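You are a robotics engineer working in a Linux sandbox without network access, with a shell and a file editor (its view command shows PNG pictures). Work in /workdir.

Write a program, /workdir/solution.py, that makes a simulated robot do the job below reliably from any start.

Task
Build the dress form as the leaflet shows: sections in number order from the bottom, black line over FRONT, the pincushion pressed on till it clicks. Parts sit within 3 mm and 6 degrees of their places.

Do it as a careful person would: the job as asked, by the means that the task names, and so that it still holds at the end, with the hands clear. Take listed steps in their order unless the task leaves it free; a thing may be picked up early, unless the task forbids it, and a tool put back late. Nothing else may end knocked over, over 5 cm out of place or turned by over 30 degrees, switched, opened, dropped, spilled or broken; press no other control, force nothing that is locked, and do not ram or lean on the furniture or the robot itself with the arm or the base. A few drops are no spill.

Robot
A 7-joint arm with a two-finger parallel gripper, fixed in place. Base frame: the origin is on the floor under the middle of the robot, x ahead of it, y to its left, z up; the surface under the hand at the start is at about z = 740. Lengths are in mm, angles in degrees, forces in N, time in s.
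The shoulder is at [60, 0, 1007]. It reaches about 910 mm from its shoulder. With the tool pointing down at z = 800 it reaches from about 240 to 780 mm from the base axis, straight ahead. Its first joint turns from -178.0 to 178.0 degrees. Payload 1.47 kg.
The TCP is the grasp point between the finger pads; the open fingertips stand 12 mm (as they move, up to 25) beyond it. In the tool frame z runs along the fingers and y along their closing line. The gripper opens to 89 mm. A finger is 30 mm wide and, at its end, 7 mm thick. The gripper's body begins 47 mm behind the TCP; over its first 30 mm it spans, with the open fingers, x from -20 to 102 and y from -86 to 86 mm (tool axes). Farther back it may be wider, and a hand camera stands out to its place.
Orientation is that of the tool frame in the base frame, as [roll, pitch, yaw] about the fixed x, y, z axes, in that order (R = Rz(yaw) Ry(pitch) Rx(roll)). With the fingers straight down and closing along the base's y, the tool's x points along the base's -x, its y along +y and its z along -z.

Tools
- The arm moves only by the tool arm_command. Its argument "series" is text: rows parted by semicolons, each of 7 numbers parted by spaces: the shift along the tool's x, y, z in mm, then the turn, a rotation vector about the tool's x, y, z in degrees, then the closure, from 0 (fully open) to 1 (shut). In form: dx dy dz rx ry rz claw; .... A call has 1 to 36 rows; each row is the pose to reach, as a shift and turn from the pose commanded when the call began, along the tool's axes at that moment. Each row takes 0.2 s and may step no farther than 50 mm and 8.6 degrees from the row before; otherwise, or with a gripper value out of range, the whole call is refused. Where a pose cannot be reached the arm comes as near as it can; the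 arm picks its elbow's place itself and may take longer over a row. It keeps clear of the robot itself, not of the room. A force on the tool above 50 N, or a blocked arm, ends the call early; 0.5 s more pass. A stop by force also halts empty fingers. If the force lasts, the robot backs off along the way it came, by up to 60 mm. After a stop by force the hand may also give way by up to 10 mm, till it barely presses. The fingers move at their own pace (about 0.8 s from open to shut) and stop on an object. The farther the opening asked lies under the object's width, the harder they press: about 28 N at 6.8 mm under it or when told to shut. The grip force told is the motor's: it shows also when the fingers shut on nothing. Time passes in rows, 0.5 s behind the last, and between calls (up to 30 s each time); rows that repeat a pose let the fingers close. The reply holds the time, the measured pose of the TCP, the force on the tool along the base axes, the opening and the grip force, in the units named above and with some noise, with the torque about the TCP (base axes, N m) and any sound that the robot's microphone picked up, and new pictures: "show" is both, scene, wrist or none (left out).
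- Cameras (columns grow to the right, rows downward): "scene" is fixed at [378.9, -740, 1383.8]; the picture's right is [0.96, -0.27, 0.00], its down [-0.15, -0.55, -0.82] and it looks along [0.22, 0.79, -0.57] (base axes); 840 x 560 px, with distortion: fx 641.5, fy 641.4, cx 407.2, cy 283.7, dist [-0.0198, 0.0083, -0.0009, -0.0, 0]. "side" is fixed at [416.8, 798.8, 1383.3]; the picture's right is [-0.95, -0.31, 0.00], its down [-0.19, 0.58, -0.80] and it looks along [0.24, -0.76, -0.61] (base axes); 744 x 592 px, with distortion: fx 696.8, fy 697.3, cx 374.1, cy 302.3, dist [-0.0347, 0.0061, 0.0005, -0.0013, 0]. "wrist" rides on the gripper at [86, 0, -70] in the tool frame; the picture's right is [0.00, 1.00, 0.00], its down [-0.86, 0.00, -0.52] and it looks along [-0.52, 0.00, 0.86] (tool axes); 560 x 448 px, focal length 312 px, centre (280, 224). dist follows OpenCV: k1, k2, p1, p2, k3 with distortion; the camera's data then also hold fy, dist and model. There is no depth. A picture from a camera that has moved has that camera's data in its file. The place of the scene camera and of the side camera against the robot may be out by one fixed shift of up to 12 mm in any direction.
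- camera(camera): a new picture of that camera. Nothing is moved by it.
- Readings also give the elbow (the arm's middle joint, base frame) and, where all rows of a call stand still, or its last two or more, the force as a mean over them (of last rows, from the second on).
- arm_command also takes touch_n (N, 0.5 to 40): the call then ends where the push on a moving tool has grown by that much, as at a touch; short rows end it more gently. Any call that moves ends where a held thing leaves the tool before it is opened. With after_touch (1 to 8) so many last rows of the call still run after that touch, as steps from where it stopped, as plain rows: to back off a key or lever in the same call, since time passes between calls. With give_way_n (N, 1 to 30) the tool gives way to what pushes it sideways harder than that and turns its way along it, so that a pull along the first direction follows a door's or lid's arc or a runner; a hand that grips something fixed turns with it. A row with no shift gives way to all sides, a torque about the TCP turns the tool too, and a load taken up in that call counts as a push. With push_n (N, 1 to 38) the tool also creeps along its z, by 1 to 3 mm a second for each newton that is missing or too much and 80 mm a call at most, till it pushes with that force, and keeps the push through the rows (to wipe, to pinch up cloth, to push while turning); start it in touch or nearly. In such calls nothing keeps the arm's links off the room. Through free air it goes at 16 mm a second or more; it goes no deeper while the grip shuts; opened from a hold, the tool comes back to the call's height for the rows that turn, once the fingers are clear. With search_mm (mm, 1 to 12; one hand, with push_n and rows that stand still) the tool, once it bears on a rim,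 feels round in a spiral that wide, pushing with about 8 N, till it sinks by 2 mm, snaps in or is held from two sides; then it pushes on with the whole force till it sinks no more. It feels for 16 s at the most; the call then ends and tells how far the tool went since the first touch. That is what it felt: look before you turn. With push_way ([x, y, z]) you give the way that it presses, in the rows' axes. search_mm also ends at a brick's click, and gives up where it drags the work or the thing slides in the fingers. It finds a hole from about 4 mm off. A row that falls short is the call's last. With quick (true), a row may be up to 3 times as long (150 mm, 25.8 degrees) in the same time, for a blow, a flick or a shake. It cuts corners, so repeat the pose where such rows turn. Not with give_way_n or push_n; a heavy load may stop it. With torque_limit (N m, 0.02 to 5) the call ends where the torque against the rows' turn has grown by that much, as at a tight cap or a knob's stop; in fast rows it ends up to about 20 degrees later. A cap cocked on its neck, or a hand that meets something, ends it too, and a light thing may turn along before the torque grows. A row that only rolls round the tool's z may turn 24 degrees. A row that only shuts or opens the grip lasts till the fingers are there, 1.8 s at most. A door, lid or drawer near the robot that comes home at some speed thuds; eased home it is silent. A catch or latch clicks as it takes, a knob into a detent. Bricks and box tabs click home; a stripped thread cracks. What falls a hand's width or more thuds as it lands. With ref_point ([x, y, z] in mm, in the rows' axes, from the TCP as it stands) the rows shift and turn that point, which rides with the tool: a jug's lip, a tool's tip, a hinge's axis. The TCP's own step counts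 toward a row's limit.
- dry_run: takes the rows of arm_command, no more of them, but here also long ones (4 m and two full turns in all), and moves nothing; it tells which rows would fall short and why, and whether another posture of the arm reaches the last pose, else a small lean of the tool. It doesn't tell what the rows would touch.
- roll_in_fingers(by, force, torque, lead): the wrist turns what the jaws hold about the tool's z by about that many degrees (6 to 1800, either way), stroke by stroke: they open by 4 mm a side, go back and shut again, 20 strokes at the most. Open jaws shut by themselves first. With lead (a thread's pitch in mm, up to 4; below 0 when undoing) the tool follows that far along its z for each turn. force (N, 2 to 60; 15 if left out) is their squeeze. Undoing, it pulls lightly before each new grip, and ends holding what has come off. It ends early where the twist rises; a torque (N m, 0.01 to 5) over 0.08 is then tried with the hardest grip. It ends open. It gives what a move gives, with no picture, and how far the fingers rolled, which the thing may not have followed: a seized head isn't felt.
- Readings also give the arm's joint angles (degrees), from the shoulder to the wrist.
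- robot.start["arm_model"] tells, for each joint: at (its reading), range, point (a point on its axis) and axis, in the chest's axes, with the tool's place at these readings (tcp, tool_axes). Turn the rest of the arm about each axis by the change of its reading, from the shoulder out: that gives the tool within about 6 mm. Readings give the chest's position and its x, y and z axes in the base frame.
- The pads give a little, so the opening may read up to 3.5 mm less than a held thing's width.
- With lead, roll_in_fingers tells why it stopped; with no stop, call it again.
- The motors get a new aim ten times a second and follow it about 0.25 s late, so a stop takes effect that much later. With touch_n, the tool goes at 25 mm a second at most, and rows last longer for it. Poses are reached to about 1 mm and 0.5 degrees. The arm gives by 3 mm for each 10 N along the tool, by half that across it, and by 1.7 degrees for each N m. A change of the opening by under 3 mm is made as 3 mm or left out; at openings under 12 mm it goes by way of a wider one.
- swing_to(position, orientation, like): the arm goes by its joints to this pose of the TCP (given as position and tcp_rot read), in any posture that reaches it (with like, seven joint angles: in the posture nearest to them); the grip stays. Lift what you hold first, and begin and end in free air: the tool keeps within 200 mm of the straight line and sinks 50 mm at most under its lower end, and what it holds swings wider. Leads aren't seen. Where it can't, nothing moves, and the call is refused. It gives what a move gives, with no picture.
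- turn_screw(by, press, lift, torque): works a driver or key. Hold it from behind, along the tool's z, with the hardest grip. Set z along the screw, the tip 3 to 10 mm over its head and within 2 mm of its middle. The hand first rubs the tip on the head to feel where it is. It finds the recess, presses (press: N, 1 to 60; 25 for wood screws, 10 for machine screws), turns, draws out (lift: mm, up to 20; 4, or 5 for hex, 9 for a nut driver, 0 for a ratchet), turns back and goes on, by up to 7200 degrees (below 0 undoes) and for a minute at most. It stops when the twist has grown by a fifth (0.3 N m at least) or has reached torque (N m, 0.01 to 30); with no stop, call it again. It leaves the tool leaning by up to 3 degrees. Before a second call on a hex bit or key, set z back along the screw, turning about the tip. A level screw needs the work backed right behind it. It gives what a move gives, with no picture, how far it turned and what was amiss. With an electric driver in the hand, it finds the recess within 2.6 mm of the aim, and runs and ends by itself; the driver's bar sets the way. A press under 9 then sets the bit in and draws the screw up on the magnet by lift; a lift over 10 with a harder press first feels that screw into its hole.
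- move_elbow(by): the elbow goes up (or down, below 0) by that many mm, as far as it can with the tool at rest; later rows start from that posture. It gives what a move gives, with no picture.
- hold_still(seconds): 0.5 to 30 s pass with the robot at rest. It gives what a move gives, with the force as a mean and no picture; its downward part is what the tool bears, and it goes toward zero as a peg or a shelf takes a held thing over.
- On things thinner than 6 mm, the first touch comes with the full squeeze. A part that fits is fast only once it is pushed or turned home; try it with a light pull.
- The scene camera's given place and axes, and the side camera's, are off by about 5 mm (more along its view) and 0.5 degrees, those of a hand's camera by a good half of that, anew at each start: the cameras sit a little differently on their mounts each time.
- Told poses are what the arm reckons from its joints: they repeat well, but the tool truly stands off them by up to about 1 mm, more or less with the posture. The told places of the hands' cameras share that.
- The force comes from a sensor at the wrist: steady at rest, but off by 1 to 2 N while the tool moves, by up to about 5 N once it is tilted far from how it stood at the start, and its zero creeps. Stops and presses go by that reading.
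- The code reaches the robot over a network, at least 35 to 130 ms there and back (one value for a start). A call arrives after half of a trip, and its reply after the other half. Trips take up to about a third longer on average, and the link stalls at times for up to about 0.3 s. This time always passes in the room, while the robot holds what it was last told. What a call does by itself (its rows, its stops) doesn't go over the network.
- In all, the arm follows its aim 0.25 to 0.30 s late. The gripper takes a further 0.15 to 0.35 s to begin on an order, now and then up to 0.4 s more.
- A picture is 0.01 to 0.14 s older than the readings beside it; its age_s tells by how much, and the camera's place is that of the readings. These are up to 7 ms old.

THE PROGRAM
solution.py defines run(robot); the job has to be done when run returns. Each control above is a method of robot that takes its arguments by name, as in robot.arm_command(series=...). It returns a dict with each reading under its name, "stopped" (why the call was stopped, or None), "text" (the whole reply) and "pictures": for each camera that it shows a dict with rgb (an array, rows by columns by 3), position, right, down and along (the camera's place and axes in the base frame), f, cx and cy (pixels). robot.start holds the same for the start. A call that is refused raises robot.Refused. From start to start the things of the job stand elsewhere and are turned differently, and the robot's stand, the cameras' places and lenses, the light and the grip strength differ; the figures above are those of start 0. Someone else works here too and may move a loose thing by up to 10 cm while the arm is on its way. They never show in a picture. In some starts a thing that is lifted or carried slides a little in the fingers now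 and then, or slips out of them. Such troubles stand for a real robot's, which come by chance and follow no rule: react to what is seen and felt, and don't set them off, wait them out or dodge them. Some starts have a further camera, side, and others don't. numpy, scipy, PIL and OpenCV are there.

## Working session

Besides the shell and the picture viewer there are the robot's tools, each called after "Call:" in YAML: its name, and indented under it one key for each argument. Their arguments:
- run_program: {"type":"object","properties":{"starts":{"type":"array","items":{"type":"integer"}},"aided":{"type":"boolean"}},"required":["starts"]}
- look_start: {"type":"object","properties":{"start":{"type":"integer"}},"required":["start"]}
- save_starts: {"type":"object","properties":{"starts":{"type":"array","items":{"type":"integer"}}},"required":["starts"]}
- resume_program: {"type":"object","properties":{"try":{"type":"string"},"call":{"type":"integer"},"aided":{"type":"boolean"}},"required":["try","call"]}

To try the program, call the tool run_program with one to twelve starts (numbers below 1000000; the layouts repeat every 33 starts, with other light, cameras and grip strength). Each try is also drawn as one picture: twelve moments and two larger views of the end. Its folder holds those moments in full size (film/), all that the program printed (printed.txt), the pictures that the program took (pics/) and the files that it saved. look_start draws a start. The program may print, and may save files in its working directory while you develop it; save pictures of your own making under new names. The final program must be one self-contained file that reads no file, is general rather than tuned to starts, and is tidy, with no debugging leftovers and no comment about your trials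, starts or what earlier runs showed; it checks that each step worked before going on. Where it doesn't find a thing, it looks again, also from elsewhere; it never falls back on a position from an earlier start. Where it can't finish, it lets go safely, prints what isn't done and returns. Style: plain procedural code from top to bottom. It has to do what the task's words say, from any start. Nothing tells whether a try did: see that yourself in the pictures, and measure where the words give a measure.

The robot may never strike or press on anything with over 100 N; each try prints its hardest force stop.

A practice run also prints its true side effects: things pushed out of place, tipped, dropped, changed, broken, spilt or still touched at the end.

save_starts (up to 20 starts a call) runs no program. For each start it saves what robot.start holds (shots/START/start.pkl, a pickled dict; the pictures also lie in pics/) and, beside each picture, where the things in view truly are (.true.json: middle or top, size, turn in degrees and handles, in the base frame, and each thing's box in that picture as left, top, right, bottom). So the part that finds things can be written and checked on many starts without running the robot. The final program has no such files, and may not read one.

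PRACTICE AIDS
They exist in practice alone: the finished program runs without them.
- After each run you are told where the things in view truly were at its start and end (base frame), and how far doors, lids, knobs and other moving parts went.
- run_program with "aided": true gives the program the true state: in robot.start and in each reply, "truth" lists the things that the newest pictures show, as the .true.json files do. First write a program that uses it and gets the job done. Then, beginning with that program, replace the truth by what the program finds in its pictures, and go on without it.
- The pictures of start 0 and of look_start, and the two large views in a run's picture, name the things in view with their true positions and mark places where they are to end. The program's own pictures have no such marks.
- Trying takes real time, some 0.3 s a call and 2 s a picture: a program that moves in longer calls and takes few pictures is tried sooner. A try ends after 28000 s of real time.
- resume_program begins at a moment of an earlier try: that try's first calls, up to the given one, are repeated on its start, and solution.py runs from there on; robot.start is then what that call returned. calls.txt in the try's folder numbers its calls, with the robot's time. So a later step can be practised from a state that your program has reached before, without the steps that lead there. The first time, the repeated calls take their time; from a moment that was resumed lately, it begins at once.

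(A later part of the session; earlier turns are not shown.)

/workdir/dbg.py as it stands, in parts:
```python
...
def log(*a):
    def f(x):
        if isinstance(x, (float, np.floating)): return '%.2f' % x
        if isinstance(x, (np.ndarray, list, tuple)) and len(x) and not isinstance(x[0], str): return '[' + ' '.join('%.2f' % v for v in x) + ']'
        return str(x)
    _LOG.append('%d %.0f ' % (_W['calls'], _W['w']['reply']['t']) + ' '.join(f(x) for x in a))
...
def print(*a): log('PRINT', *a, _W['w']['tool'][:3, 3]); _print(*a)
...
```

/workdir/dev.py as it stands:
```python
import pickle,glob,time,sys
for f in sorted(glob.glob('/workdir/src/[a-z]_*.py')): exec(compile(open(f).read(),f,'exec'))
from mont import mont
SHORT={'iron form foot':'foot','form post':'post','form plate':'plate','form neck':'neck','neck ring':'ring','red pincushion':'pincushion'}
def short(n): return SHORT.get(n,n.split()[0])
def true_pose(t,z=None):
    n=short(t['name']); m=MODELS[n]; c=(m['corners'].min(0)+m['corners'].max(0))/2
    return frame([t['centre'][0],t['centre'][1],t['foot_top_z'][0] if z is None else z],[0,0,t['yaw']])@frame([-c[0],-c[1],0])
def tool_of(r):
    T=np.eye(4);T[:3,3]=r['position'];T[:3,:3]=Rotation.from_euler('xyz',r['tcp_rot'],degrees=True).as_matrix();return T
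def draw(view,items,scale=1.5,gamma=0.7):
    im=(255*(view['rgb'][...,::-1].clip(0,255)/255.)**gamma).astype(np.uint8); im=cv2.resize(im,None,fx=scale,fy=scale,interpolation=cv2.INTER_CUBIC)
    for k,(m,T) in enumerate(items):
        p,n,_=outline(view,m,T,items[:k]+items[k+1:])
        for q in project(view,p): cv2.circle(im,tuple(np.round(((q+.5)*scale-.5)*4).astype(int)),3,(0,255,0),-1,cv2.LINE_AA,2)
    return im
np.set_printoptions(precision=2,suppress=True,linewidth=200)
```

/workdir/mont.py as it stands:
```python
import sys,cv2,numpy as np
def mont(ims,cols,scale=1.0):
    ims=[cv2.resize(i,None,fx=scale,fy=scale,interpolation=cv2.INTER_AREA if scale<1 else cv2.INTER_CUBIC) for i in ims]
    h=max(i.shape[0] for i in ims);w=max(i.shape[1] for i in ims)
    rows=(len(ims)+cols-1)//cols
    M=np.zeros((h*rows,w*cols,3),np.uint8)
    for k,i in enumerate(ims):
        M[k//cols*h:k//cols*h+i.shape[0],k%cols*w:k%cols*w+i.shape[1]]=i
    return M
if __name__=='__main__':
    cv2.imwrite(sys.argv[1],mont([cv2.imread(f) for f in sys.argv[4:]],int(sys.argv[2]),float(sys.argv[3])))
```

```bash
cd /workdir; R=runs/016_start16; python3 mont.py v/a.png 2 1.0 $R/pics/051_wrist.png $R/pics/075_wrist.png $R/pics/079_wrist.png start0/pics/000_side.png; python3 - <<'E'
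import pickle
L=pickle.load(open('/workdir/runs/016_start16/looks.pkl','rb'))
for l in L:
    for t in l['truth'] or []:
        if 'plate' in t['name'] and l['call']>36: print(l['call'],t)
E
```

```text
38 {'name': 'form plate', 'centre': [361.0, 131.0, 753.0], 'size': [78.0, 50.0, 26.0], 'yaw': 19.0, 'tilt': 0, 'foot_top_z': [740.0, 766.0]}
41 {'name': 'form plate', 'centre': [361.0, 131.0, 753.0], 'size': [78.0, 50.0, 26.0], 'yaw': 19.0, 'tilt': 0, 'foot_top_z': [740.0, 766.0]}
60 {'name': 'form plate', 'centre': [160.0, 37.0, 751.0], 'size': [78.0, 50.0, 26.0], 'yaw': 90.0, 'tilt': 127, 'foot_top_z': [724.0, 779.0]}
63 {'name': 'form plate', 'centre': [160.0, 37.0, 751.0], 'size': [78.0, 50.0, 26.0], 'yaw': 90.0, 'tilt': 127, 'foot_top_z': [724.0, 779.0]}
67 {'name': 'form plate', 'centre': [160.0, 38.0, 751.0], 'size': [78.0, 50.0, 26.0], 'yaw': 90.0, 'tilt': 127, 'foot_top_z': [724.0, 779.0]}
69 {'name': 'form plate', 'centre': [160.0, 38.0, 751.0], 'size': [78.0, 50.0, 26.0], 'yaw': 90.0, 'tilt': 127, 'foot_top_z': [724.0, 779.0]}
71 {'name': 'form plate', 'centre': [160.0, 38.0, 751.0], 'size': [78.0, 50.0, 26.0], 'yaw': 90.0, 'tilt': 127, 'foot_top_z': [724.0, 779.0]}
74 {'name': 'form plate', 'centre': [160.0, 38.0, 751.0], 'size': [78.0, 50.0, 26.0], 'yaw': 90.0, 'tilt': 127, 'foot_top_z': [724.0, 779.0]}
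76 {'name': 'form plate', 'centre': [160.0, 38.0, 751.0], 'size': [78.0, 50.0, 26.0], 'yaw': 90.0, 'tilt': 127, 'foot_top_z': [724.0, 779.0]}
79 {'name': 'form plate', 'centre': [160.0, 38.0, 751.0], 'size': [78.0, 50.0, 26.0], 'yaw': 90.0, 'tilt': 127, 'foot_top_z': [724.0, 779.0]}
81 {'name': 'form plate', 'centre': [160.0, 38.0, 751.0], 'size': [78.0, 50.0, 26.0], 'yaw': 90.0, 'tilt': 127, 'foot_top_z': [724.0, 779.0]}
85 {'name': 'form plate', 'centre': [160.0, 38.0, 751.0], 'size': [78.0, 50.0, 26.0], 'yaw': 90.0, 'tilt': 127, 'foot_top_z': [724.0, 779.0]}
89 {'name': 'form plate', 'centre': [160.0, 39.0, 751.0], 'size': [78.0, 50.0, 26.0], 'yaw': 90.0, 'tilt': 127, 'foot_top_z': [724.0, 779.0]}
92 {'name': 'form plate', 'centre': [160.0, 39.0, 751.0], 'size': [78.0, 50.0, 26.0], 'yaw': 90.0, 'tilt': 127, 'foot_top_z': [724.0, 779.0]}
95 {'name': 'form plate', 'centre': [160.0, 39.0, 751.0], 'size': [78.0, 50.0, 26.0], 'yaw': 90.0, 'tilt': 127, 'foot_top_z': [724.0, 779.0]}
97 {'name': 'form plate', 'centre': [160.0, 39.0, 751.0], 'size': [78.0, 50.0, 26.0], 'yaw': 90.0, 'tilt': 127, 'foot_top_z': [724.0, 779.0]}
100 {'name': 'form plate', 'centre': [160.0, 39.0, 751.0], 'size': [78.0, 50.0, 26.0], 'yaw': 90.0, 'tilt': 127, 'foot_top_z': [724.0, 779.0]}
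103 {'name': 'form plate', 'centre': [160.0, 39.0, 751.0], 'size': [78.0, 50.0, 26.0], 'yaw': 90.0, 'tilt': 127, 'foot_top_z': [724.0, 779.0]}
105 {'name': 'form plate', 'centre': [160.0, 40.0, 751.0], 'size': [78.0, 50.0, 26.0], 'yaw': 90.0, 'tilt': 127, 'foot_top_z': [724.0, 779.0]}
107 {'name': 'form plate', 'centre': [160.0, 40.0, 751.0], 'size': [78.0, 50.0, 26.0], 'yaw': 90.0, 'tilt': 127, 'foot_top_z': [724.0, 779.0]}
110 {'name': 'form plate', 'centre': [160.0, 40.0, 751.0], 'size': [78.0, 50.0, 26.0], 'yaw': 90.0, 'tilt': 127, 'foot_top_z': [724.0, 779.0]}
112 {'name': 'form plate', 'centre': [160.0, 40.0, 751.0], 'size': [78.0, 50.0, 26.0], 'yaw': 90.0, 'tilt': 127, 'foot_top_z': [724.0, 779.0]}
114 {'name': 'form plate', 'centre': [160.0, 40.0, 751.0], 'size': [78.0, 50.0, 26.0], 'yaw': 90.0, 'tilt': 127, 'foot_top_z': [724.0, 779.0]}
117 {'name': 'form plate', 'centre': [160.0, 40.0, 751.0], 'size': [78.0, 50.0, 26.0], 'yaw': 90.0, 'tilt': 127, 'foot_top_z': [724.0, 779.0]}
119 {'name': 'form plate', 'centre': [160.0, 40.0, 751.0], 'size': [78.0, 50.0, 26.0], 'yaw': 90.0, 'tilt': 127, 'foot_top_z': [724.0, 779.0]}
122 {'name': 'form plate', 'centre': [160.0, 41.0, 751.0], 'size': [78.0, 50.0, 26.0], 'yaw': 90.0, 'tilt': 127, 'foot_top_z': [724.0, 779.0]}
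125 {'name': 'form plate', 'centre': [160.0, 41.0, 751.0], 'size': [78.0, 50.0, 26.0], 'yaw': 90.0, 'tilt': 127, 'foot_top_z': [724.0, 779.0]}
129 {'name': 'form plate', 'centre': [160.0, 41.0, 751.0], 'size': [78.0, 50.0, 26.0], 'yaw': 90.0, 'tilt': 127, 'foot_top_z': [724.0, 779.0]}
133 {'name': 'form plate', 'centre': [160.0, 41.0, 751.0], 'size': [78.0, 50.0, 26.0], 'yaw': 90.0, 'tilt': 127, 'foot_top_z': [724.0, 779.0]}
136 {'name': 'form plate', 'centre': [160.0, 41.0, 751.0], 'size': [78.0, 50.0, 26.0], 'yaw': 90.0, 'tilt': 127, 'foot_top_z': [724.0, 779.0]}
139 {'name': 'form plate', 'centre': [160.0, 41.0, 751.0], 'size': [78.0, 50.0, 26.0], 'yaw': 90.0, 'tilt': 127, 'foot_top_z': [724.0, 779.0]}
142 {'name': 'form plate', 'centre': [160.0, 42.0, 751.0], 'size': [78.0, 50.0, 26.0], 'yaw': 90.0, 'tilt': 127, 'foot_top_z': [724.0, 779.0]}
144 {'name': 'form plate', 'centre': [160.0, 42.0, 751.0], 'size': [78.0, 50.0, 26.0], 'yaw': 90.0, 'tilt': 127, 'foot_top_z': [724.0, 779.0]}
147 {'name': 'form plate', 'centre': [160.0, 42.0, 751.0], 'size': [78.0, 50.0, 26.0], 'yaw': 90.0, 'tilt': 127, 'foot_top_z': [724.0, 779.0]}
150 {'name': 'form plate', 'centre': [160.0, 42.0, 751.0], 'size': [78.0, 50.0, 26.0], 'yaw': 90.0, 'tilt': 127, 'foot_top_z': [724.0, 779.0]}
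152 {'name': 'form plate', 'centre': [160.0, 42.0, 751.0], 'size': [78.0, 50.0, 26.0], 'yaw': 90.0, 'tilt': 127, 'foot_top_z': [724.0, 779.0]}
155 {'name': 'form plate', 'centre': [160.0, 42.0, 751.0], 'size': [78.0, 50.0, 26.0], 'yaw': 90.0, 'tilt': 127, 'foot_top_z': [724.0, 779.0]}
158 {'name': 'form plate', 'centre': [160.0, 43.0, 751.0], 'size': [78.0, 50.0, 26.0], 'yaw': 90.0, 'tilt': 127, 'foot_top_z': [724.0, 779.0]}
161 {'name': 'form plate', 'centre': [160.0, 43.0, 751.0], 'size': [78.0, 50.0, 26.0], 'yaw': 90.0, 'tilt': 127, 'foot_top_z': [724.0, 779.0]}
163 {'name': 'form plate', 'centre': [160.0, 43.0, 751.0], 'size': [78.0, 50.0, 26.0], 'yaw': 90.0, 'tilt': 127, 'foot_top_z': [724.0, 779.0]}
166 {'name': 'form plate', 'centre': [160.0, 43.0, 751.0], 'size': [78.0, 50.0, 26.0], 'yaw': 90.0, 'tilt': 127, 'foot_top_z': [724.0, 779.0]}
168 {'name': 'form plate', 'centre': [160.0, 43.0, 751.0], 'size': [78.0, 50.0, 26.0], 'yaw': 90.0, 'tilt': 127, 'foot_top_z': [724.0, 779.0]}
170 {'name': 'form plate', 'centre': [160.0, 43.0, 751.0], 'size': [78.0, 50.0, 26.0], 'yaw': 90.0, 'tilt': 127, 'foot_top_z': [724.0, 779.0]}
173 {'name': 'form plate', 'centre': [160.0, 43.0, 751.0], 'size': [78.0, 50.0, 26.0], 'yaw': 90.0, 'tilt': 127, 'foot_top_z': [724.0, 779.0]}
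175 {'name': 'form plate', 'centre': [160.0, 43.0, 751.0], 'size': [78.0, 50.0, 26.0], 'yaw': 90.0, 'tilt': 127, 'foot_top_z': [724.0, 779.0]}
177 {'name': 'form plate', 'centre': [160.0, 43.0, 751.0], 'size': [78.0, 50.0, 26.0], 'yaw': 90.0, 'tilt': 127, 'foot_top_z': [724.0, 779.0]}
180 {'name': 'form plate', 'centre': [160.0, 44.0, 751.0], 'size': [78.0, 50.0, 26.0], 'yaw': 90.0, 'tilt': 127, 'foot_top_z': [724.0, 779.0]}
183 {'name': 'form plate', 'centre': [160.0, 44.0, 751.0], 'size': [78.0, 50.0, 26.0], 'yaw': 90.0, 'tilt': 127, 'foot_top_z': [724.0, 779.0]}
186 {'name': 'form plate', 'centre': [160.0, 44.0, 751.0], 'size': [78.0, 50.0, 26.0], 'yaw': 90.0, 'tilt': 127, 'foot_top_z': [724.0, 779.0]}
190 {'name': 'form plate', 'centre': [160.0, 44.0, 751.0], 'size': [78.0, 50.0, 26.0], 'yaw': 90.0, 'tilt': 127, 'foot_top_z': [724.0, 779.0]}
193 {'name': 'form plate', 'centre': [160.0, 44.0, 751.0], 'size': [78.0, 50.0, 26.0], 'yaw': 90.0, 'tilt': 127, 'foot_top_z': [724.0, 779.0]}
195 {'name': 'form plate', 'centre': [160.0, 44.0, 751.0], 'size': [78.0, 50.0, 26.0], 'yaw': 90.0, 'tilt': 127, 'foot_top_z': [724.0, 779.0]}
198 {'name': 'form plate', 'centre': [160.0, 44.0, 751.0], 'size': [78.0, 50.0, 26.0], 'yaw': 90.0, 'tilt': 127, 'foot_top_z': [724.0, 779.0]}
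200 {'name': 'form plate', 'centre': [160.0, 44.0, 751.0], 'size': [78.0, 50.0, 26.0], 'yaw': 90.0, 'tilt': 127, 'foot_top_z': [724.0, 779.0]}
202 {'name': 'form plate', 'centre': [160.0, 44.0, 751.0], 'size': [78.0, 50.0, 26.0], 'yaw': 90.0, 'tilt': 127, 'foot_top_z': [724.0, 779.0]}
206 {'name': 'form plate', 'centre': [160.0, 45.0, 751.0], 'size': [78.0, 50.0, 26.0], 'yaw': 90.0, 'tilt': 127, 'foot_top_z': [724.0, 779.0]}
208 {'name': 'form plate', 'centre': [160.0, 45.0, 751.0], 'size': [78.0, 50.0, 26.0], 'yaw': 90.0, 'tilt': 127, 'foot_top_z': [724.0, 779.0]}
210 {'name': 'form plate', 'centre': [160.0, 45.0, 751.0], 'size': [78.0, 50.0, 26.0], 'yaw': 90.0, 'tilt': 127, 'foot_top_z': [724.0, 779.0]}
212 {'name': 'form plate', 'centre': [160.0, 45.0, 751.0], 'size': [78.0, 50.0, 26.0], 'yaw': 90.0, 'tilt': 127, 'foot_top_z': [724.0, 779.0]}
215 {'name': 'form plate', 'centre': [160.0, 45.0, 751.0], 'size': [78.0, 50.0, 26.0], 'yaw': 90.0, 'tilt': 127, 'foot_top_z': [724.0, 779.0]}
217 {'name': 'form plate', 'centre': [160.0, 45.0, 751.0], 'size': [78.0, 50.0, 26.0], 'yaw': 90.0, 'tilt': 127, 'foot_top_z': [724.0, 779.0]}
219 {'name': 'form plate', 'centre': [160.0, 45.0, 751.0], 'size': [78.0, 50.0, 26.0], 'yaw': 90.0, 'tilt': 127, 'foot_top_z': [724.0, 779.0]}
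223 {'name': 'form plate', 'centre': [160.0, 45.0, 751.0], 'size': [78.0, 50.0, 26.0], 'yaw': 90.0, 'tilt': 127, 'foot_top_z': [724.0, 779.0]}
226 {'name': 'form plate', 'centre': [160.0, 46.0, 751.0], 'size': [78.0, 50.0, 26.0], 'yaw': 90.0, 'tilt': 127, 'foot_top_z': [724.0, 779.0]}
228 {'name': 'form plate', 'centre': [160.0, 46.0, 751.0], 'size': [78.0, 50.0, 26.0], 'yaw': 90.0, 'tilt': 127, 'foot_top_z': [724.0, 779.0]}
232 {'name': 'form plate', 'centre': [160.0, 46.0, 751.0], 'size': [78.0, 50.0, 26.0], 'yaw': 90.0, 'tilt': 127, 'foot_top_z': [724.0, 779.0]}
235 {'name': 'form plate', 'centre': [160.0, 46.0, 751.0], 'size': [78.0, 50.0, 26.0], 'yaw': 90.0, 'tilt': 127, 'foot_top_z': [724.0, 779.0]}
237 {'name': 'form plate', 'centre': [160.0, 46.0, 751.0], 'size': [78.0, 50.0, 26.0], 'yaw': 90.0, 'tilt': 127, 'foot_top_z': [724.0, 779.0]}
240 {'name': 'form plate', 'centre': [160.0, 46.0, 751.0], 'size': [78.0, 50.0, 26.0], 'yaw': 90.0, 'tilt': 127, 'foot_top_z': [724.0, 779.0]}
242 {'name': 'form plate', 'centre': [160.0, 46.0, 751.0], 'size': [78.0, 50.0, 26.0], 'yaw': 90.0, 'tilt': 127, 'foot_top_z': [724.0, 779.0]}
245 {'name': 'form plate', 'centre': [160.0, 46.0, 751.0], 'size': [78.0, 50.0, 26.0], 'yaw': 90.0, 'tilt': 127, 'foot_top_z': [724.0, 779.0]}
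248 {'name': 'form plate', 'centre': [160.0, 47.0, 751.0], 'size': [78.0, 50.0, 26.0], 'yaw': 90.0, 'tilt': 127, 'foot_top_z': [724.0, 779.0]}
251 {'name': 'form plate', 'centre': [160.0, 47.0, 751.0], 'size': [78.0, 50.0, 26.0], 'yaw': 90.0, 'tilt': 127, 'foot_top_z': [724.0, 779.0]}
254 {'name': 'form plate', 'centre': [160.0, 47.0, 751.0], 'size': [78.0, 50.0, 26.0], 'yaw': 90.0, 'tilt': 127, 'foot_top_z': [724.0, 779.0]}
268 {'name': 'form plate', 'centre': [160.0, 47.0, 751.0], 'size': [78.0, 50.0, 26.0], 'yaw': 90.0, 'tilt': 127, 'foot_top_z': [724.0, 779.0]}
273 {'name': 'form plate', 'centre': [160.0, 48.0, 751.0], 'size': [78.0, 50.0, 26.0], 'yaw': 90.0, 'tilt': 127, 'foot_top_z': [724.0, 779.0]}
276 {'name': 'form plate', 'centre': [160.0, 48.0, 751.0], 'size': [78.0, 50.0, 26.0], 'yaw': 90.0, 'tilt': 127, 'foot_top_z': [724.0, 779.0]}
278 {'name': 'form plate', 'centre': [160.0, 48.0, 751.0], 'size': [78.0, 50.0, 26.0], 'yaw': 90.0, 'tilt': 127, 'foot_top_z': [724.0, 779.0]}
280 {'name': 'form plate', 'centre': [160.0, 48.0, 751.0], 'size': [78.0, 50.0, 26.0], 'yaw': 90.0, 'tilt': 127, 'foot_top_z': [724.0, 779.0]}
282 {'name': 'form plate', 'centre': [160.0, 48.0, 751.0], 'size': [78.0, 50.0, 26.0], 'yaw': 90.0, 'tilt': 127, 'foot_top_z': [724.0, 779.0]}
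284 {'name': 'form plate', 'centre': [160.0, 48.0, 751.0], 'size': [78.0, 50.0, 26.0], 'yaw': 90.0, 'tilt': 127, 'foot_top_z': [724.0, 779.0]}
286 {'name': 'form plate', 'centre': [160.0, 48.0, 751.0], 'size': [78.0, 50.0, 26.0], 'yaw': 90.0, 'tilt': 127, 'foot_top_z': [724.0, 779.0]}
288 {'name': 'form plate', 'centre': [160.0, 48.0, 751.0], 'size': [78.0, 50.0, 26.0], 'yaw': 90.0, 'tilt': 127, 'foot_top_z': [724.0, 779.0]}
292 {'name': 'form plate', 'centre': [160.0, 49.0, 751.0], 'size': [78.0, 50.0, 26.0], 'yaw': 90.0, 'tilt': 127, 'foot_top_z': [724.0, 779.0]}
295 {'name': 'form plate', 'centre': [160.0, 49.0, 751.0], 'size': [78.0, 50.0, 26.0], 'yaw': 90.0, 'tilt': 127, 'foot_top_z': [724.0, 779.0]}
298 {'name': 'form plate', 'centre': [160.0, 49.0, 751.0], 'size': [78.0, 50.0, 26.0], 'yaw': 90.0, 'tilt': 127, 'foot_top_z': [724.0, 779.0]}
302 {'name': 'form plate', 'centre': [160.0, 49.0, 751.0], 'size': [78.0, 50.0, 26.0], 'yaw': 90.0, 'tilt': 127, 'foot_top_z': [724.0, 779.0]}
305 {'name': 'form plate', 'centre': [160.0, 49.0, 751.0], 'size': [78.0, 50.0, 26.0], 'yaw': 90.0, 'tilt': 127, 'foot_top_z': [724.0, 779.0]}
307 {'name': 'form plate', 'centre': [160.0, 49.0, 751.0], 'size': [78.0, 50.0, 26.0], 'yaw': 90.0, 'tilt': 127, 'foot_top_z': [724.0, 779.0]}
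311 {'name': 'form plate', 'centre': [160.0, 50.0, 751.0], 'size': [78.0, 50.0, 26.0], 'yaw': 90.0, 'tilt': 127, 'foot_top_z': [724.0, 779.0]}
313 {'name': 'form plate', 'centre': [160.0, 50.0, 751.0], 'size': [78.0, 50.0, 26.0], 'yaw': 90.0, 'tilt': 127, 'foot_top_z': [724.0, 779.0]}
315 {'name': 'form plate', 'centre': [160.0, 50.0, 751.0], 'size': [78.0, 50.0, 26.0], 'yaw': 90.0, 'tilt': 127, 'foot_top_z': [724.0, 779.0]}
317 {'name': 'form plate', 'centre': [160.0, 50.0, 751.0], 'size': [78.0, 50.0, 26.0], 'yaw': 90.0, 'tilt': 127, 'foot_top_z': [724.0, 779.0]}
321 {'name': 'form plate', 'centre': [160.0, 50.0, 751.0], 'size': [78.0, 50.0, 26.0], 'yaw': 90.0, 'tilt': 127, 'foot_top_z': [724.0, 779.0]}
323 {'name': 'form plate', 'centre': [160.0, 50.0, 751.0], 'size': [78.0, 50.0, 26.0], 'yaw': 90.0, 'tilt': 127, 'foot_top_z': [724.0, 779.0]}
326 {'name': 'form plate', 'centre': [160.0, 50.0, 751.0], 'size': [78.0, 50.0, 26.0], 'yaw': 90.0, 'tilt': 127, 'foot_top_z': [724.0, 779.0]}
328 {'name': 'form plate', 'centre': [160.0, 50.0, 751.0], 'size': [78.0, 50.0, 26.0], 'yaw': 90.0, 'tilt': 127, 'foot_top_z': [724.0, 779.0]}
330 {'name': 'form plate', 'centre': [160.0, 50.0, 751.0], 'size': [78.0, 50.0, 26.0], 'yaw': 90.0, 'tilt': 127, 'foot_top_z': [724.0, 779.0]}
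332 {'name': 'form plate', 'centre': [160.0, 51.0, 751.0], 'size': [78.0, 50.0, 26.0], 'yaw': 90.0, 'tilt': 127, 'foot_top_z': [724.0, 779.0]}
336 {'name': 'form plate', 'centre': [160.0, 51.0, 751.0], 'size': [78.0, 50.0, 26.0], 'yaw': 90.0, 'tilt': 127, 'foot_top_z': [724.0, 779.0]}
339 {'name': 'form plate', 'centre': [160.0, 51.0, 751.0], 'size': [78.0, 50.0, 26.0], 'yaw': 90.0, 'tilt': 127, 'foot_top_z': [724.0, 779.0]}
341 {'name': 'form plate', 'centre': [160.0, 51.0, 751.0], 'size': [78.0, 50.0, 26.0], 'yaw': 90.0, 'tilt': 127, 'foot_top_z': [724.0, 779.0]}
345 {'name': 'form plate', 'centre': [160.0, 51.0, 751.0], 'size': [78.0, 50.0, 26.0], 'yaw': 90.0, 'tilt': 127, 'foot_top_z': [724.0, 779.0]}
348 {'name': 'form plate', 'centre': [160.0, 52.0, 751.0], 'size': [78.0, 50.0, 26.0], 'yaw': 90.0, 'tilt': 127, 'foot_top_z': [724.0, 779.0]}
350 {'name': 'form plate', 'centre': [160.0, 52.0, 751.0], 'size': [78.0, 50.0, 26.0], 'yaw': 90.0, 'tilt': 127, 'foot_top_z': [724.0, 779.0]}
354 {'name': 'form plate', 'centre': [160.0, 52.0, 751.0], 'size': [78.0, 50.0, 26.0], 'yaw': 90.0, 'tilt': 127, 'foot_top_z': [724.0, 779.0]}
< truncated lines 107-417 >
...: [78.0, 50.0, 26.0], 'yaw': 90.0, 'tilt': 127, 'foot_top_z': [724.0, 779.0]}
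1284 {'name': 'form plate', 'centre': [160.0, 99.0, 751.0], 'size': [78.0, 50.0, 26.0], 'yaw': 90.0, 'tilt': 127, 'foot_top_z': [724.0, 779.0]}
1287 {'name': 'form plate', 'centre': [160.0, 99.0, 751.0], 'size': [78.0, 50.0, 26.0], 'yaw': 90.0, 'tilt': 127, 'foot_top_z': [724.0, 779.0]}
1290 {'name': 'form plate', 'centre': [160.0, 99.0, 751.0], 'size': [78.0, 50.0, 26.0], 'yaw': 90.0, 'tilt': 127, 'foot_top_z': [724.0, 779.0]}
1293 {'name': 'form plate', 'centre': [160.0, 99.0, 751.0], 'size': [78.0, 50.0, 26.0], 'yaw': 90.0, 'tilt': 127, 'foot_top_z': [724.0, 779.0]}
1296 {'name': 'form plate', 'centre': [160.0, 99.0, 751.0], 'size': [78.0, 50.0, 26.0], 'yaw': 90.0, 'tilt': 127, 'foot_top_z': [724.0, 779.0]}
1298 {'name': 'form plate', 'centre': [160.0, 99.0, 751.0], 'size': [78.0, 50.0, 26.0], 'yaw': 90.0, 'tilt': 127, 'foot_top_z': [724.0, 779.0]}
1302 {'name': 'form plate', 'centre': [160.0, 99.0, 751.0], 'size': [78.0, 50.0, 26.0], 'yaw': 90.0, 'tilt': 127, 'foot_top_z': [724.0, 779.0]}
1304 {'name': 'form plate', 'centre': [160.0, 99.0, 751.0], 'size': [78.0, 50.0, 26.0], 'yaw': 90.0, 'tilt': 127, 'foot_top_z': [724.0, 779.0]}
1306 {'name': 'form plate', 'centre': [160.0, 100.0, 751.0], 'size': [78.0, 50.0, 26.0], 'yaw': 90.0, 'tilt': 127, 'foot_top_z': [724.0, 779.0]}
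1309 {'name': 'form plate', 'centre': [160.0, 100.0, 751.0], 'size': [78.0, 50.0, 26.0], 'yaw': 90.0, 'tilt': 127, 'foot_top_z': [724.0, 779.0]}
1312 {'name': 'form plate', 'centre': [160.0, 100.0, 751.0], 'size': [78.0, 50.0, 26.0], 'yaw': 90.0, 'tilt': 127, 'foot_top_z': [724.0, 779.0]}
1314 {'name': 'form plate', 'centre': [160.0, 100.0, 751.0], 'size': [78.0, 50.0, 26.0], 'yaw': 90.0, 'tilt': 127, 'foot_top_z': [724.0, 779.0]}
1317 {'name': 'form plate', 'centre': [160.0, 100.0, 751.0], 'size': [78.0, 50.0, 26.0], 'yaw': 90.0, 'tilt': 127, 'foot_top_z': [724.0, 779.0]}
1320 {'name': 'form plate', 'centre': [160.0, 100.0, 751.0], 'size': [78.0, 50.0, 26.0], 'yaw': 90.0, 'tilt': 127, 'foot_top_z': [724.0, 779.0]}
1324 {'name': 'form plate', 'centre': [160.0, 101.0, 751.0], 'size': [78.0, 50.0, 26.0], 'yaw': 90.0, 'tilt': 127, 'foot_top_z': [724.0, 779.0]}
1327 {'name': 'form plate', 'centre': [160.0, 101.0, 751.0], 'size': [78.0, 50.0, 26.0], 'yaw': 90.0, 'tilt': 127, 'foot_top_z': [724.0, 779.0]}
1329 {'name': 'form plate', 'centre': [160.0, 101.0, 751.0], 'size': [78.0, 50.0, 26.0], 'yaw': 90.0, 'tilt': 127, 'foot_top_z': [724.0, 779.0]}
1332 {'name': 'form plate', 'centre': [160.0, 101.0, 751.0], 'size': [78.0, 50.0, 26.0], 'yaw': 90.0, 'tilt': 127, 'foot_top_z': [724.0, 779.0]}
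1335 {'name': 'form plate', 'centre': [160.0, 101.0, 751.0], 'size': [78.0, 50.0, 26.0], 'yaw': 90.0, 'tilt': 127, 'foot_top_z': [724.0, 779.0]}
1338 {'name': 'form plate', 'centre': [160.0, 101.0, 751.0], 'size': [78.0, 50.0, 26.0], 'yaw': 90.0, 'tilt': 127, 'foot_top_z': [724.0, 779.0]}
1340 {'name': 'form plate', 'centre': [160.0, 101.0, 751.0], 'size': [78.0, 50.0, 26.0], 'yaw': 90.0, 'tilt': 127, 'foot_top_z': [724.0, 779.0]}
1342 {'name': 'form plate', 'centre': [160.0, 102.0, 751.0], 'size': [78.0, 50.0, 26.0], 'yaw': 90.0, 'tilt': 127, 'foot_top_z': [724.0, 779.0]}
1346 {'name': 'form plate', 'centre': [160.0, 102.0, 751.0], 'size': [78.0, 50.0, 26.0], 'yaw': 90.0, 'tilt': 127, 'foot_top_z': [724.0, 779.0]}
1348 {'name': 'form plate', 'centre': [160.0, 102.0, 751.0], 'size': [78.0, 50.0, 26.0], 'yaw': 90.0, 'tilt': 127, 'foot_top_z': [724.0, 779.0]}
1350 {'name': 'form plate', 'centre': [160.0, 102.0, 751.0], 'size': [78.0, 50.0, 26.0], 'yaw': 90.0, 'tilt': 127, 'foot_top_z': [724.0, 779.0]}
1353 {'name': 'form plate', 'centre': [160.0, 102.0, 751.0], 'size': [78.0, 50.0, 26.0], 'yaw': 90.0, 'tilt': 127, 'foot_top_z': [724.0, 779.0]}
1356 {'name': 'form plate', 'centre': [160.0, 102.0, 751.0], 'size': [78.0, 50.0, 26.0], 'yaw': 90.0, 'tilt': 127, 'foot_top_z': [724.0, 779.0]}
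1358 {'name': 'form plate', 'centre': [160.0, 102.0, 751.0], 'size': [78.0, 50.0, 26.0], 'yaw': 90.0, 'tilt': 127, 'foot_top_z': [724.0, 779.0]}
1361 {'name': 'form plate', 'centre': [160.0, 103.0, 751.0], 'size': [78.0, 50.0, 26.0], 'yaw': 90.0, 'tilt': 127, 'foot_top_z': [724.0, 779.0]}
1364 {'name': 'form plate', 'centre': [160.0, 103.0, 751.0], 'size': [78.0, 50.0, 26.0], 'yaw': 90.0, 'tilt': 127, 'foot_top_z': [724.0, 779.0]}
1368 {'name': 'form plate', 'centre': [160.0, 103.0, 751.0], 'size': [78.0, 50.0, 26.0], 'yaw': 90.0, 'tilt': 127, 'foot_top_z': [724.0, 779.0]}
1371 {'name': 'form plate', 'centre': [160.0, 103.0, 751.0], 'size': [78.0, 50.0, 26.0], 'yaw': 90.0, 'tilt': 127, 'foot_top_z': [724.0, 779.0]}
1374 {'name': 'form plate', 'centre': [160.0, 103.0, 751.0], 'size': [78.0, 50.0, 26.0], 'yaw': 90.0, 'tilt': 127, 'foot_top_z': [724.0, 779.0]}
1377 {'name': 'form plate', 'centre': [160.0, 104.0, 751.0], 'size': [78.0, 50.0, 26.0], 'yaw': 90.0, 'tilt': 127, 'foot_top_z': [724.0, 779.0]}
1380 {'name': 'form plate', 'centre': [160.0, 104.0, 751.0], 'size': [78.0, 50.0, 26.0], 'yaw': 90.0, 'tilt': 127, 'foot_top_z': [724.0, 779.0]}
1383 {'name': 'form plate', 'centre': [160.0, 104.0, 751.0], 'size': [78.0, 50.0, 26.0], 'yaw': 90.0, 'tilt': 127, 'foot_top_z': [724.0, 779.0]}
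1386 {'name': 'form plate', 'centre': [160.0, 104.0, 751.0], 'size': [78.0, 50.0, 26.0], 'yaw': 90.0, 'tilt': 127, 'foot_top_z': [724.0, 779.0]}
1388 {'name': 'form plate', 'centre': [160.0, 104.0, 751.0], 'size': [78.0, 50.0, 26.0], 'yaw': 90.0, 'tilt': 127, 'foot_top_z': [724.0, 779.0]}
1392 {'name': 'form plate', 'centre': [160.0, 104.0, 751.0], 'size': [78.0, 50.0, 26.0], 'yaw': 90.0, 'tilt': 127, 'foot_top_z': [724.0, 779.0]}
1394 {'name': 'form plate', 'centre': [160.0, 104.0, 751.0], 'size': [78.0, 50.0, 26.0], 'yaw': 90.0, 'tilt': 127, 'foot_top_z': [724.0, 779.0]}
1396 {'name': 'form plate', 'centre': [160.0, 104.0, 751.0], 'size': [78.0, 50.0, 26.0], 'yaw': 90.0, 'tilt': 127, 'foot_top_z': [724.0, 779.0]}
1399 {'name': 'form plate', 'centre': [160.0, 105.0, 751.0], 'size': [78.0, 50.0, 26.0], 'yaw': 90.0, 'tilt': 127, 'foot_top_z': [724.0, 779.0]}
1402 {'name': 'form plate', 'centre': [160.0, 105.0, 751.0], 'size': [78.0, 50.0, 26.0], 'yaw': 90.0, 'tilt': 127, 'foot_top_z': [724.0, 779.0]}
1404 {'name': 'form plate', 'centre': [160.0, 105.0, 751.0], 'size': [78.0, 50.0, 26.0], 'yaw': 90.0, 'tilt': 127, 'foot_top_z': [724.0, 779.0]}
1407 {'name': 'form plate', 'centre': [160.0, 105.0, 751.0], 'size': [78.0, 50.0, 26.0], 'yaw': 90.0, 'tilt': 127, 'foot_top_z': [724.0, 779.0]}
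1410 {'name': 'form plate', 'centre': [160.0, 105.0, 751.0], 'size': [78.0, 50.0, 26.0], 'yaw': 90.0, 'tilt': 127, 'foot_top_z': [724.0, 779.0]}
1414 {'name': 'form plate', 'centre': [160.0, 106.0, 751.0], 'size': [78.0, 50.0, 26.0], 'yaw': 90.0, 'tilt': 127, 'foot_top_z': [724.0, 779.0]}
1417 {'name': 'form plate', 'centre': [160.0, 106.0, 751.0], 'size': [78.0, 50.0, 26.0], 'yaw': 90.0, 'tilt': 127, 'foot_top_z': [724.0, 779.0]}
1419 {'name': 'form plate', 'centre': [160.0, 106.0, 751.0], 'size': [78.0, 50.0, 26.0], 'yaw': 90.0, 'tilt': 127, 'foot_top_z': [724.0, 779.0]}
1422 {'name': 'form plate', 'centre': [160.0, 106.0, 751.0], 'size': [78.0, 50.0, 26.0], 'yaw': 90.0, 'tilt': 127, 'foot_top_z': [724.0, 779.0]}
1425 {'name': 'form plate', 'centre': [160.0, 106.0, 751.0], 'size': [78.0, 50.0, 26.0], 'yaw': 90.0, 'tilt': 127, 'foot_top_z': [724.0, 779.0]}
1428 {'name': 'form plate', 'centre': [160.0, 106.0, 751.0], 'size': [78.0, 50.0, 26.0], 'yaw': 90.0, 'tilt': 127, 'foot_top_z': [724.0, 779.0]}
1430 {'name': 'form plate', 'centre': [160.0, 106.0, 751.0], 'size': [78.0, 50.0, 26.0], 'yaw': 90.0, 'tilt': 127, 'foot_top_z': [724.0, 779.0]}
1432 {'name': 'form plate', 'centre': [160.0, 106.0, 751.0], 'size': [78.0, 50.0, 26.0], 'yaw': 90.0, 'tilt': 127, 'foot_top_z': [724.0, 779.0]}
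1436 {'name': 'form plate', 'centre': [160.0, 107.0, 751.0], 'size': [78.0, 50.0, 26.0], 'yaw': 90.0, 'tilt': 127, 'foot_top_z': [724.0, 779.0]}
1438 {'name': 'form plate', 'centre': [160.0, 107.0, 751.0], 'size': [78.0, 50.0, 26.0], 'yaw': 90.0, 'tilt': 127, 'foot_top_z': [724.0, 779.0]}
1440 {'name': 'form plate', 'centre': [160.0, 107.0, 751.0], 'size': [78.0, 50.0, 26.0], 'yaw': 90.0, 'tilt': 127, 'foot_top_z': [724.0, 779.0]}
1443 {'name': 'form plate', 'centre': [160.0, 107.0, 751.0], 'size': [78.0, 50.0, 26.0], 'yaw': 90.0, 'tilt': 127, 'foot_top_z': [724.0, 779.0]}
1446 {'name': 'form plate', 'centre': [160.0, 107.0, 751.0], 'size': [78.0, 50.0, 26.0], 'yaw': 90.0, 'tilt': 127, 'foot_top_z': [724.0, 779.0]}
1448 {'name': 'form plate', 'centre': [160.0, 107.0, 751.0], 'size': [78.0, 50.0, 26.0], 'yaw': 90.0, 'tilt': 127, 'foot_top_z': [724.0, 779.0]}
1451 {'name': 'form plate', 'centre': [160.0, 107.0, 751.0], 'size': [78.0, 50.0, 26.0], 'yaw': 90.0, 'tilt': 127, 'foot_top_z': [724.0, 779.0]}
1454 {'name': 'form plate', 'centre': [160.0, 108.0, 751.0], 'size': [78.0, 50.0, 26.0], 'yaw': 90.0, 'tilt': 127, 'foot_top_z': [724.0, 779.0]}
1458 {'name': 'form plate', 'centre': [160.0, 108.0, 751.0], 'size': [78.0, 50.0, 26.0], 'yaw': 90.0, 'tilt': 127, 'foot_top_z': [724.0, 779.0]}
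1461 {'name': 'form plate', 'centre': [160.0, 108.0, 751.0], 'size': [78.0, 50.0, 26.0], 'yaw': 90.0, 'tilt': 127, 'foot_top_z': [724.0, 779.0]}
1464 {'name': 'form plate', 'centre': [160.0, 108.0, 751.0], 'size': [78.0, 50.0, 26.0], 'yaw': 90.0, 'tilt': 127, 'foot_top_z': [724.0, 779.0]}
1467 {'name': 'form plate', 'centre': [160.0, 108.0, 751.0], 'size': [78.0, 50.0, 26.0], 'yaw': 90.0, 'tilt': 127, 'foot_top_z': [724.0, 779.0]}
1470 {'name': 'form plate', 'centre': [160.0, 108.0, 751.0], 'size': [78.0, 50.0, 26.0], 'yaw': 90.0, 'tilt': 127, 'foot_top_z': [724.0, 779.0]}
1473 {'name': 'form plate', 'centre': [160.0, 109.0, 751.0], 'size': [78.0, 50.0, 26.0], 'yaw': 90.0, 'tilt': 127, 'foot_top_z': [724.0, 779.0]}
1476 {'name': 'form plate', 'centre': [160.0, 109.0, 751.0], 'size': [78.0, 50.0, 26.0], 'yaw': 90.0, 'tilt': 127, 'foot_top_z': [724.0, 779.0]}
1478 {'name': 'form plate', 'centre': [160.0, 109.0, 751.0], 'size': [78.0, 50.0, 26.0], 'yaw': 90.0, 'tilt': 127, 'foot_top_z': [724.0, 779.0]}
1482 {'name': 'form plate', 'centre': [160.0, 109.0, 751.0], 'size': [78.0, 50.0, 26.0], 'yaw': 90.0, 'tilt': 127, 'foot_top_z': [724.0, 779.0]}
1484 {'name': 'form plate', 'centre': [160.0, 109.0, 751.0], 'size': [78.0, 50.0, 26.0], 'yaw': 90.0, 'tilt': 127, 'foot_top_z': [724.0, 779.0]}
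1486 {'name': 'form plate', 'centre': [160.0, 109.0, 751.0], 'size': [78.0, 50.0, 26.0], 'yaw': 90.0, 'tilt': 127, 'foot_top_z': [724.0, 779.0]}
1489 {'name': 'form plate', 'centre': [160.0, 110.0, 751.0], 'size': [78.0, 50.0, 26.0], 'yaw': 90.0, 'tilt': 127, 'foot_top_z': [724.0, 779.0]}
1492 {'name': 'form plate', 'centre': [160.0, 110.0, 751.0], 'size': [78.0, 50.0, 26.0], 'yaw': 90.0, 'tilt': 127, 'foot_top_z': [724.0, 779.0]}
1494 {'name': 'form plate', 'centre': [160.0, 110.0, 751.0], 'size': [78.0, 50.0, 26.0], 'yaw': 90.0, 'tilt': 127, 'foot_top_z': [724.0, 779.0]}
1497 {'name': 'form plate', 'centre': [160.0, 110.0, 751.0], 'size': [78.0, 50.0, 26.0], 'yaw': 90.0, 'tilt': 127, 'foot_top_z': [724.0, 779.0]}
1500 {'name': 'form plate', 'centre': [160.0, 110.0, 751.0], 'size': [78.0, 50.0, 26.0], 'yaw': 90.0, 'tilt': 127, 'foot_top_z': [724.0, 779.0]}
1504 {'name': 'form plate', 'centre': [160.0, 110.0, 751.0], 'size': [78.0, 50.0, 26.0], 'yaw': 90.0, 'tilt': 127, 'foot_top_z': [724.0, 779.0]}
1507 {'name': 'form plate', 'centre': [160.0, 111.0, 751.0], 'size': [78.0, 50.0, 26.0], 'yaw': 90.0, 'tilt': 127, 'foot_top_z': [724.0, 779.0]}
1509 {'name': 'form plate', 'centre': [160.0, 111.0, 751.0], 'size': [78.0, 50.0, 26.0], 'yaw': 90.0, 'tilt': 127, 'foot_top_z': [724.0, 779.0]}
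1512 {'name': 'form plate', 'centre': [160.0, 111.0, 751.0], 'size': [78.0, 50.0, 26.0], 'yaw': 90.0, 'tilt': 127, 'foot_top_z': [724.0, 779.0]}
1515 {'name': 'form plate', 'centre': [160.0, 111.0, 751.0], 'size': [78.0, 50.0, 26.0], 'yaw': 90.0, 'tilt': 127, 'foot_top_z': [724.0, 779.0]}
1518 {'name': 'form plate', 'centre': [160.0, 111.0, 751.0], 'size': [78.0, 50.0, 26.0], 'yaw': 90.0, 'tilt': 127, 'foot_top_z': [724.0, 779.0]}
1520 {'name': 'form plate', 'centre': [160.0, 111.0, 751.0], 'size': [78.0, 50.0, 26.0], 'yaw': 90.0, 'tilt': 127, 'foot_top_z': [724.0, 779.0]}
1522 {'name': 'form plate', 'centre': [160.0, 111.0, 751.0], 'size': [78.0, 50.0, 26.0], 'yaw': 90.0, 'tilt': 127, 'foot_top_z': [724.0, 779.0]}
1526 {'name': 'form plate', 'centre': [160.0, 111.0, 751.0], 'size': [78.0, 50.0, 26.0], 'yaw': 90.0, 'tilt': 127, 'foot_top_z': [724.0, 779.0]}
1528 {'name': 'form plate', 'centre': [160.0, 112.0, 751.0], 'size': [78.0, 50.0, 26.0], 'yaw': 90.0, 'tilt': 127, 'foot_top_z': [724.0, 779.0]}
1530 {'name': 'form plate', 'centre': [160.0, 112.0, 751.0], 'size': [78.0, 50.0, 26.0], 'yaw': 90.0, 'tilt': 127, 'foot_top_z': [724.0, 779.0]}
1533 {'name': 'form plate', 'centre': [160.0, 112.0, 751.0], 'size': [78.0, 50.0, 26.0], 'yaw': 90.0, 'tilt': 127, 'foot_top_z': [724.0, 779.0]}
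1536 {'name': 'form plate', 'centre': [160.0, 112.0, 751.0], 'size': [78.0, 50.0, 26.0], 'yaw': 90.0, 'tilt': 127, 'foot_top_z': [724.0, 779.0]}
1539 {'name': 'form plate', 'centre': [160.0, 112.0, 751.0], 'size': [78.0, 50.0, 26.0], 'yaw': 90.0, 'tilt': 127, 'foot_top_z': [724.0, 779.0]}
1542 {'name': 'form plate', 'centre': [160.0, 112.0, 751.0], 'size': [78.0, 50.0, 26.0], 'yaw': 90.0, 'tilt': 127, 'foot_top_z': [724.0, 779.0]}
1545 {'name': 'form plate', 'centre': [160.0, 113.0, 751.0], 'size': [78.0, 50.0, 26.0], 'yaw': 90.0, 'tilt': 127, 'foot_top_z': [724.0, 779.0]}
1549 {'name': 'form plate', 'centre': [160.0, 113.0, 751.0], 'size': [78.0, 50.0, 26.0], 'yaw': 90.0, 'tilt': 127, 'foot_top_z': [724.0, 779.0]}
1552 {'name': 'form plate', 'centre': [160.0, 113.0, 751.0], 'size': [78.0, 50.0, 26.0], 'yaw': 90.0, 'tilt': 127, 'foot_top_z': [724.0, 779.0]}
1555 {'name': 'form plate', 'centre': [160.0, 113.0, 751.0], 'size': [78.0, 50.0, 26.0], 'yaw': 90.0, 'tilt': 127, 'foot_top_z': [724.0, 779.0]}
1558 {'name': 'form plate', 'centre': [160.0, 113.0, 751.0], 'size': [78.0, 50.0, 26.0], 'yaw': 90.0, 'tilt': 127, 'foot_top_z': [724.0, 779.0]}
1561 {'name': 'form plate', 'centre': [160.0, 113.0, 751.0], 'size': [78.0, 50.0, 26.0], 'yaw': 90.0, 'tilt': 127, 'foot_top_z': [724.0, 779.0]}
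1564 {'name': 'form plate', 'centre': [160.0, 114.0, 751.0], 'size': [78.0, 50.0, 26.0], 'yaw': 90.0, 'tilt': 127, 'foot_top_z': [724.0, 779.0]}
1567 {'name': 'form plate', 'centre': [160.0, 114.0, 751.0], 'size': [78.0, 50.0, 26.0], 'yaw': 90.0, 'tilt': 127, 'foot_top_z': [724.0, 779.0]}
1569 {'name': 'form plate', 'centre': [160.0, 114.0, 751.0], 'size': [78.0, 50.0, 26.0], 'yaw': 90.0, 'tilt': 127, 'foot_top_z': [724.0, 779.0]}
```

View /workdir/v/a.png

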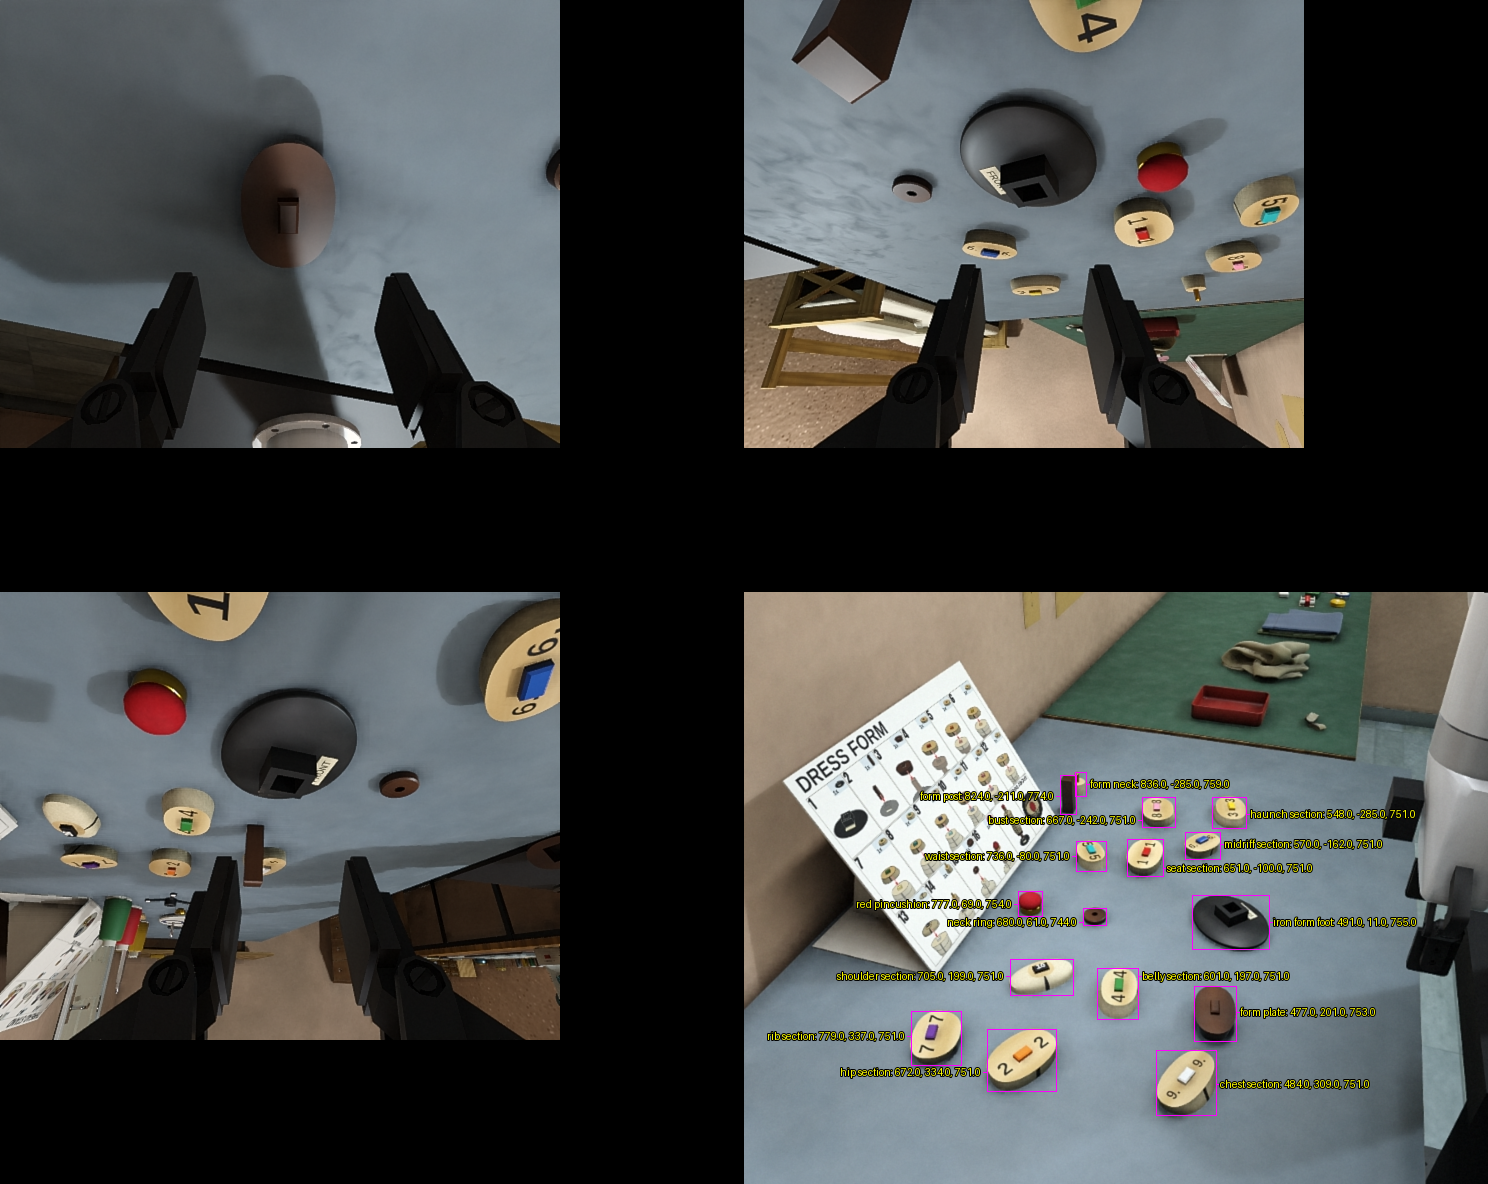

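```bash
cd /workdir; cat > slips.py <<'E'
from dev import *
import re
for d in sorted(glob.glob('runs/0*')):
    if d[5:8]<(sys.argv[1] if len(sys.argv)>1 else '013'): continue
    try: lines=open(d+'/log.txt').read().split('\n')
    except: continue
    L=None
    for l in lines:
        m=re.match(r'(\d+) (\d+) PRINT Trouble: the (\w+) slipped.*\[(.*)\]',l)
        if m:
            L=L or pickle.load(open(d+'/looks.pkl','rb')); c=int(m[1]); n=m[3]; p=np.array(m[4].split(),float)
            calls=open(d+'/calls.txt').read().split('\n'); kind=[x for x in calls if x.startswith(m[1]+' ')]
            pre=[x for x in L if x['call']<c][-1]
            t=next((t for x in L if x['call']>c for t in x['truth'] or [] if short(t['name'])==n),None)
            print(d[5:],c,n,kind and kind[0].split()[-1],'from',pre['tool'][:3,3].round(),'x',pre['tool'][:3,0].round(1),'at',p.round(),'->',t and (t['centre'],t['yaw'],t['tilt'],np.linalg.norm(t['centre'][:2]-p[:2]).round()))
E
python3 slips.py; grep -h TRUEMOVE runs/016*/log.txt | cut -c1-130
```

```text
013_start0 561 shoulder swing_to from [706. 198. 817.] x [0.7 0.7 0. ] at [660.  90. 940.] -> ([614.0, 107.0, 752.0], -95.0, 151, np.float64(49.0))
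013_start1 612 ring swing_to from [ 561. -280.  817.] x [ 0.9 -0.3 -0. ] at [ 574. -264.  831.] -> ([565.0, -283.0, 744.0], 158.0, 0, np.float64(22.0))
013_start2 307 belly arm_command from [613. 102. 810.] x [-0.2  1.  -0. ] at [613. 101. 815.] -> ([605.0, 98.0, 751.0], 106.0, 0, np.float64(9.0))
015_start3 157 ring swing_to from [711. 128. 848.] x [ 1.   0.1 -0. ] at [624. 207. 860.] -> ([681.0, 146.0, 825.0], 177.0, 180, np.float64(84.0))
016_start12 371 belly swing_to from [664.  31. 816.] x [-0.4 -0.9 -0. ] at [610.  -5. 920.] -> ([609.0, -2.0, 751.0], -78.0, 0, np.float64(3.0))
016_start16 57 plate arm_command from [362. 131. 840.] x [ 0.9  0.3 -0.1] at [362. 131. 848.] -> ([160.0, 37.0, 751.0], 90.0, 127, np.float64(223.0))
016_start16 269 neck swing_to from [ 630. -462.  851.] x [ 0.7 -0.6  0.3] at [ 546. -425.  853.] -> ([565.0, -261.0, 754.0], 107.0, 90, np.float64(165.0))
317 486 TRUEMOVE haunch section [519.00 -266.00 751.00] [466.00 -325.00 751.00] [86.00 57.00 23.00]
166 282 TRUEMOVE red pincushion [734.00 -112.00 754.00] [739.00 -49.00 754.00] [35.00 35.00 27.00]
60 104 TRUEMOVE form plate [361.00 131.00 753.00] [160.00 37.00 751.00] [78.00 50.00 26.00]
161 261 TRUEMOVE form neck [676.00 -395.00 759.00] [628.00 -460.00 759.00] [34.00 29.00 38.00]
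130 224 TRUEMOVE form neck [859.00 -200.00 759.00] [808.00 -266.00 759.00] [34.00 29.00 38.00]
115 182 TRUEMOVE neck ring [368.00 53.00 744.00] [339.00 142.00 744.00] [33.00 33.00 9.00]
117 196 TRUEMOVE neck ring [746.00 236.00 744.00] [820.00 277.00 744.00] [33.00 33.00 9.00]
```

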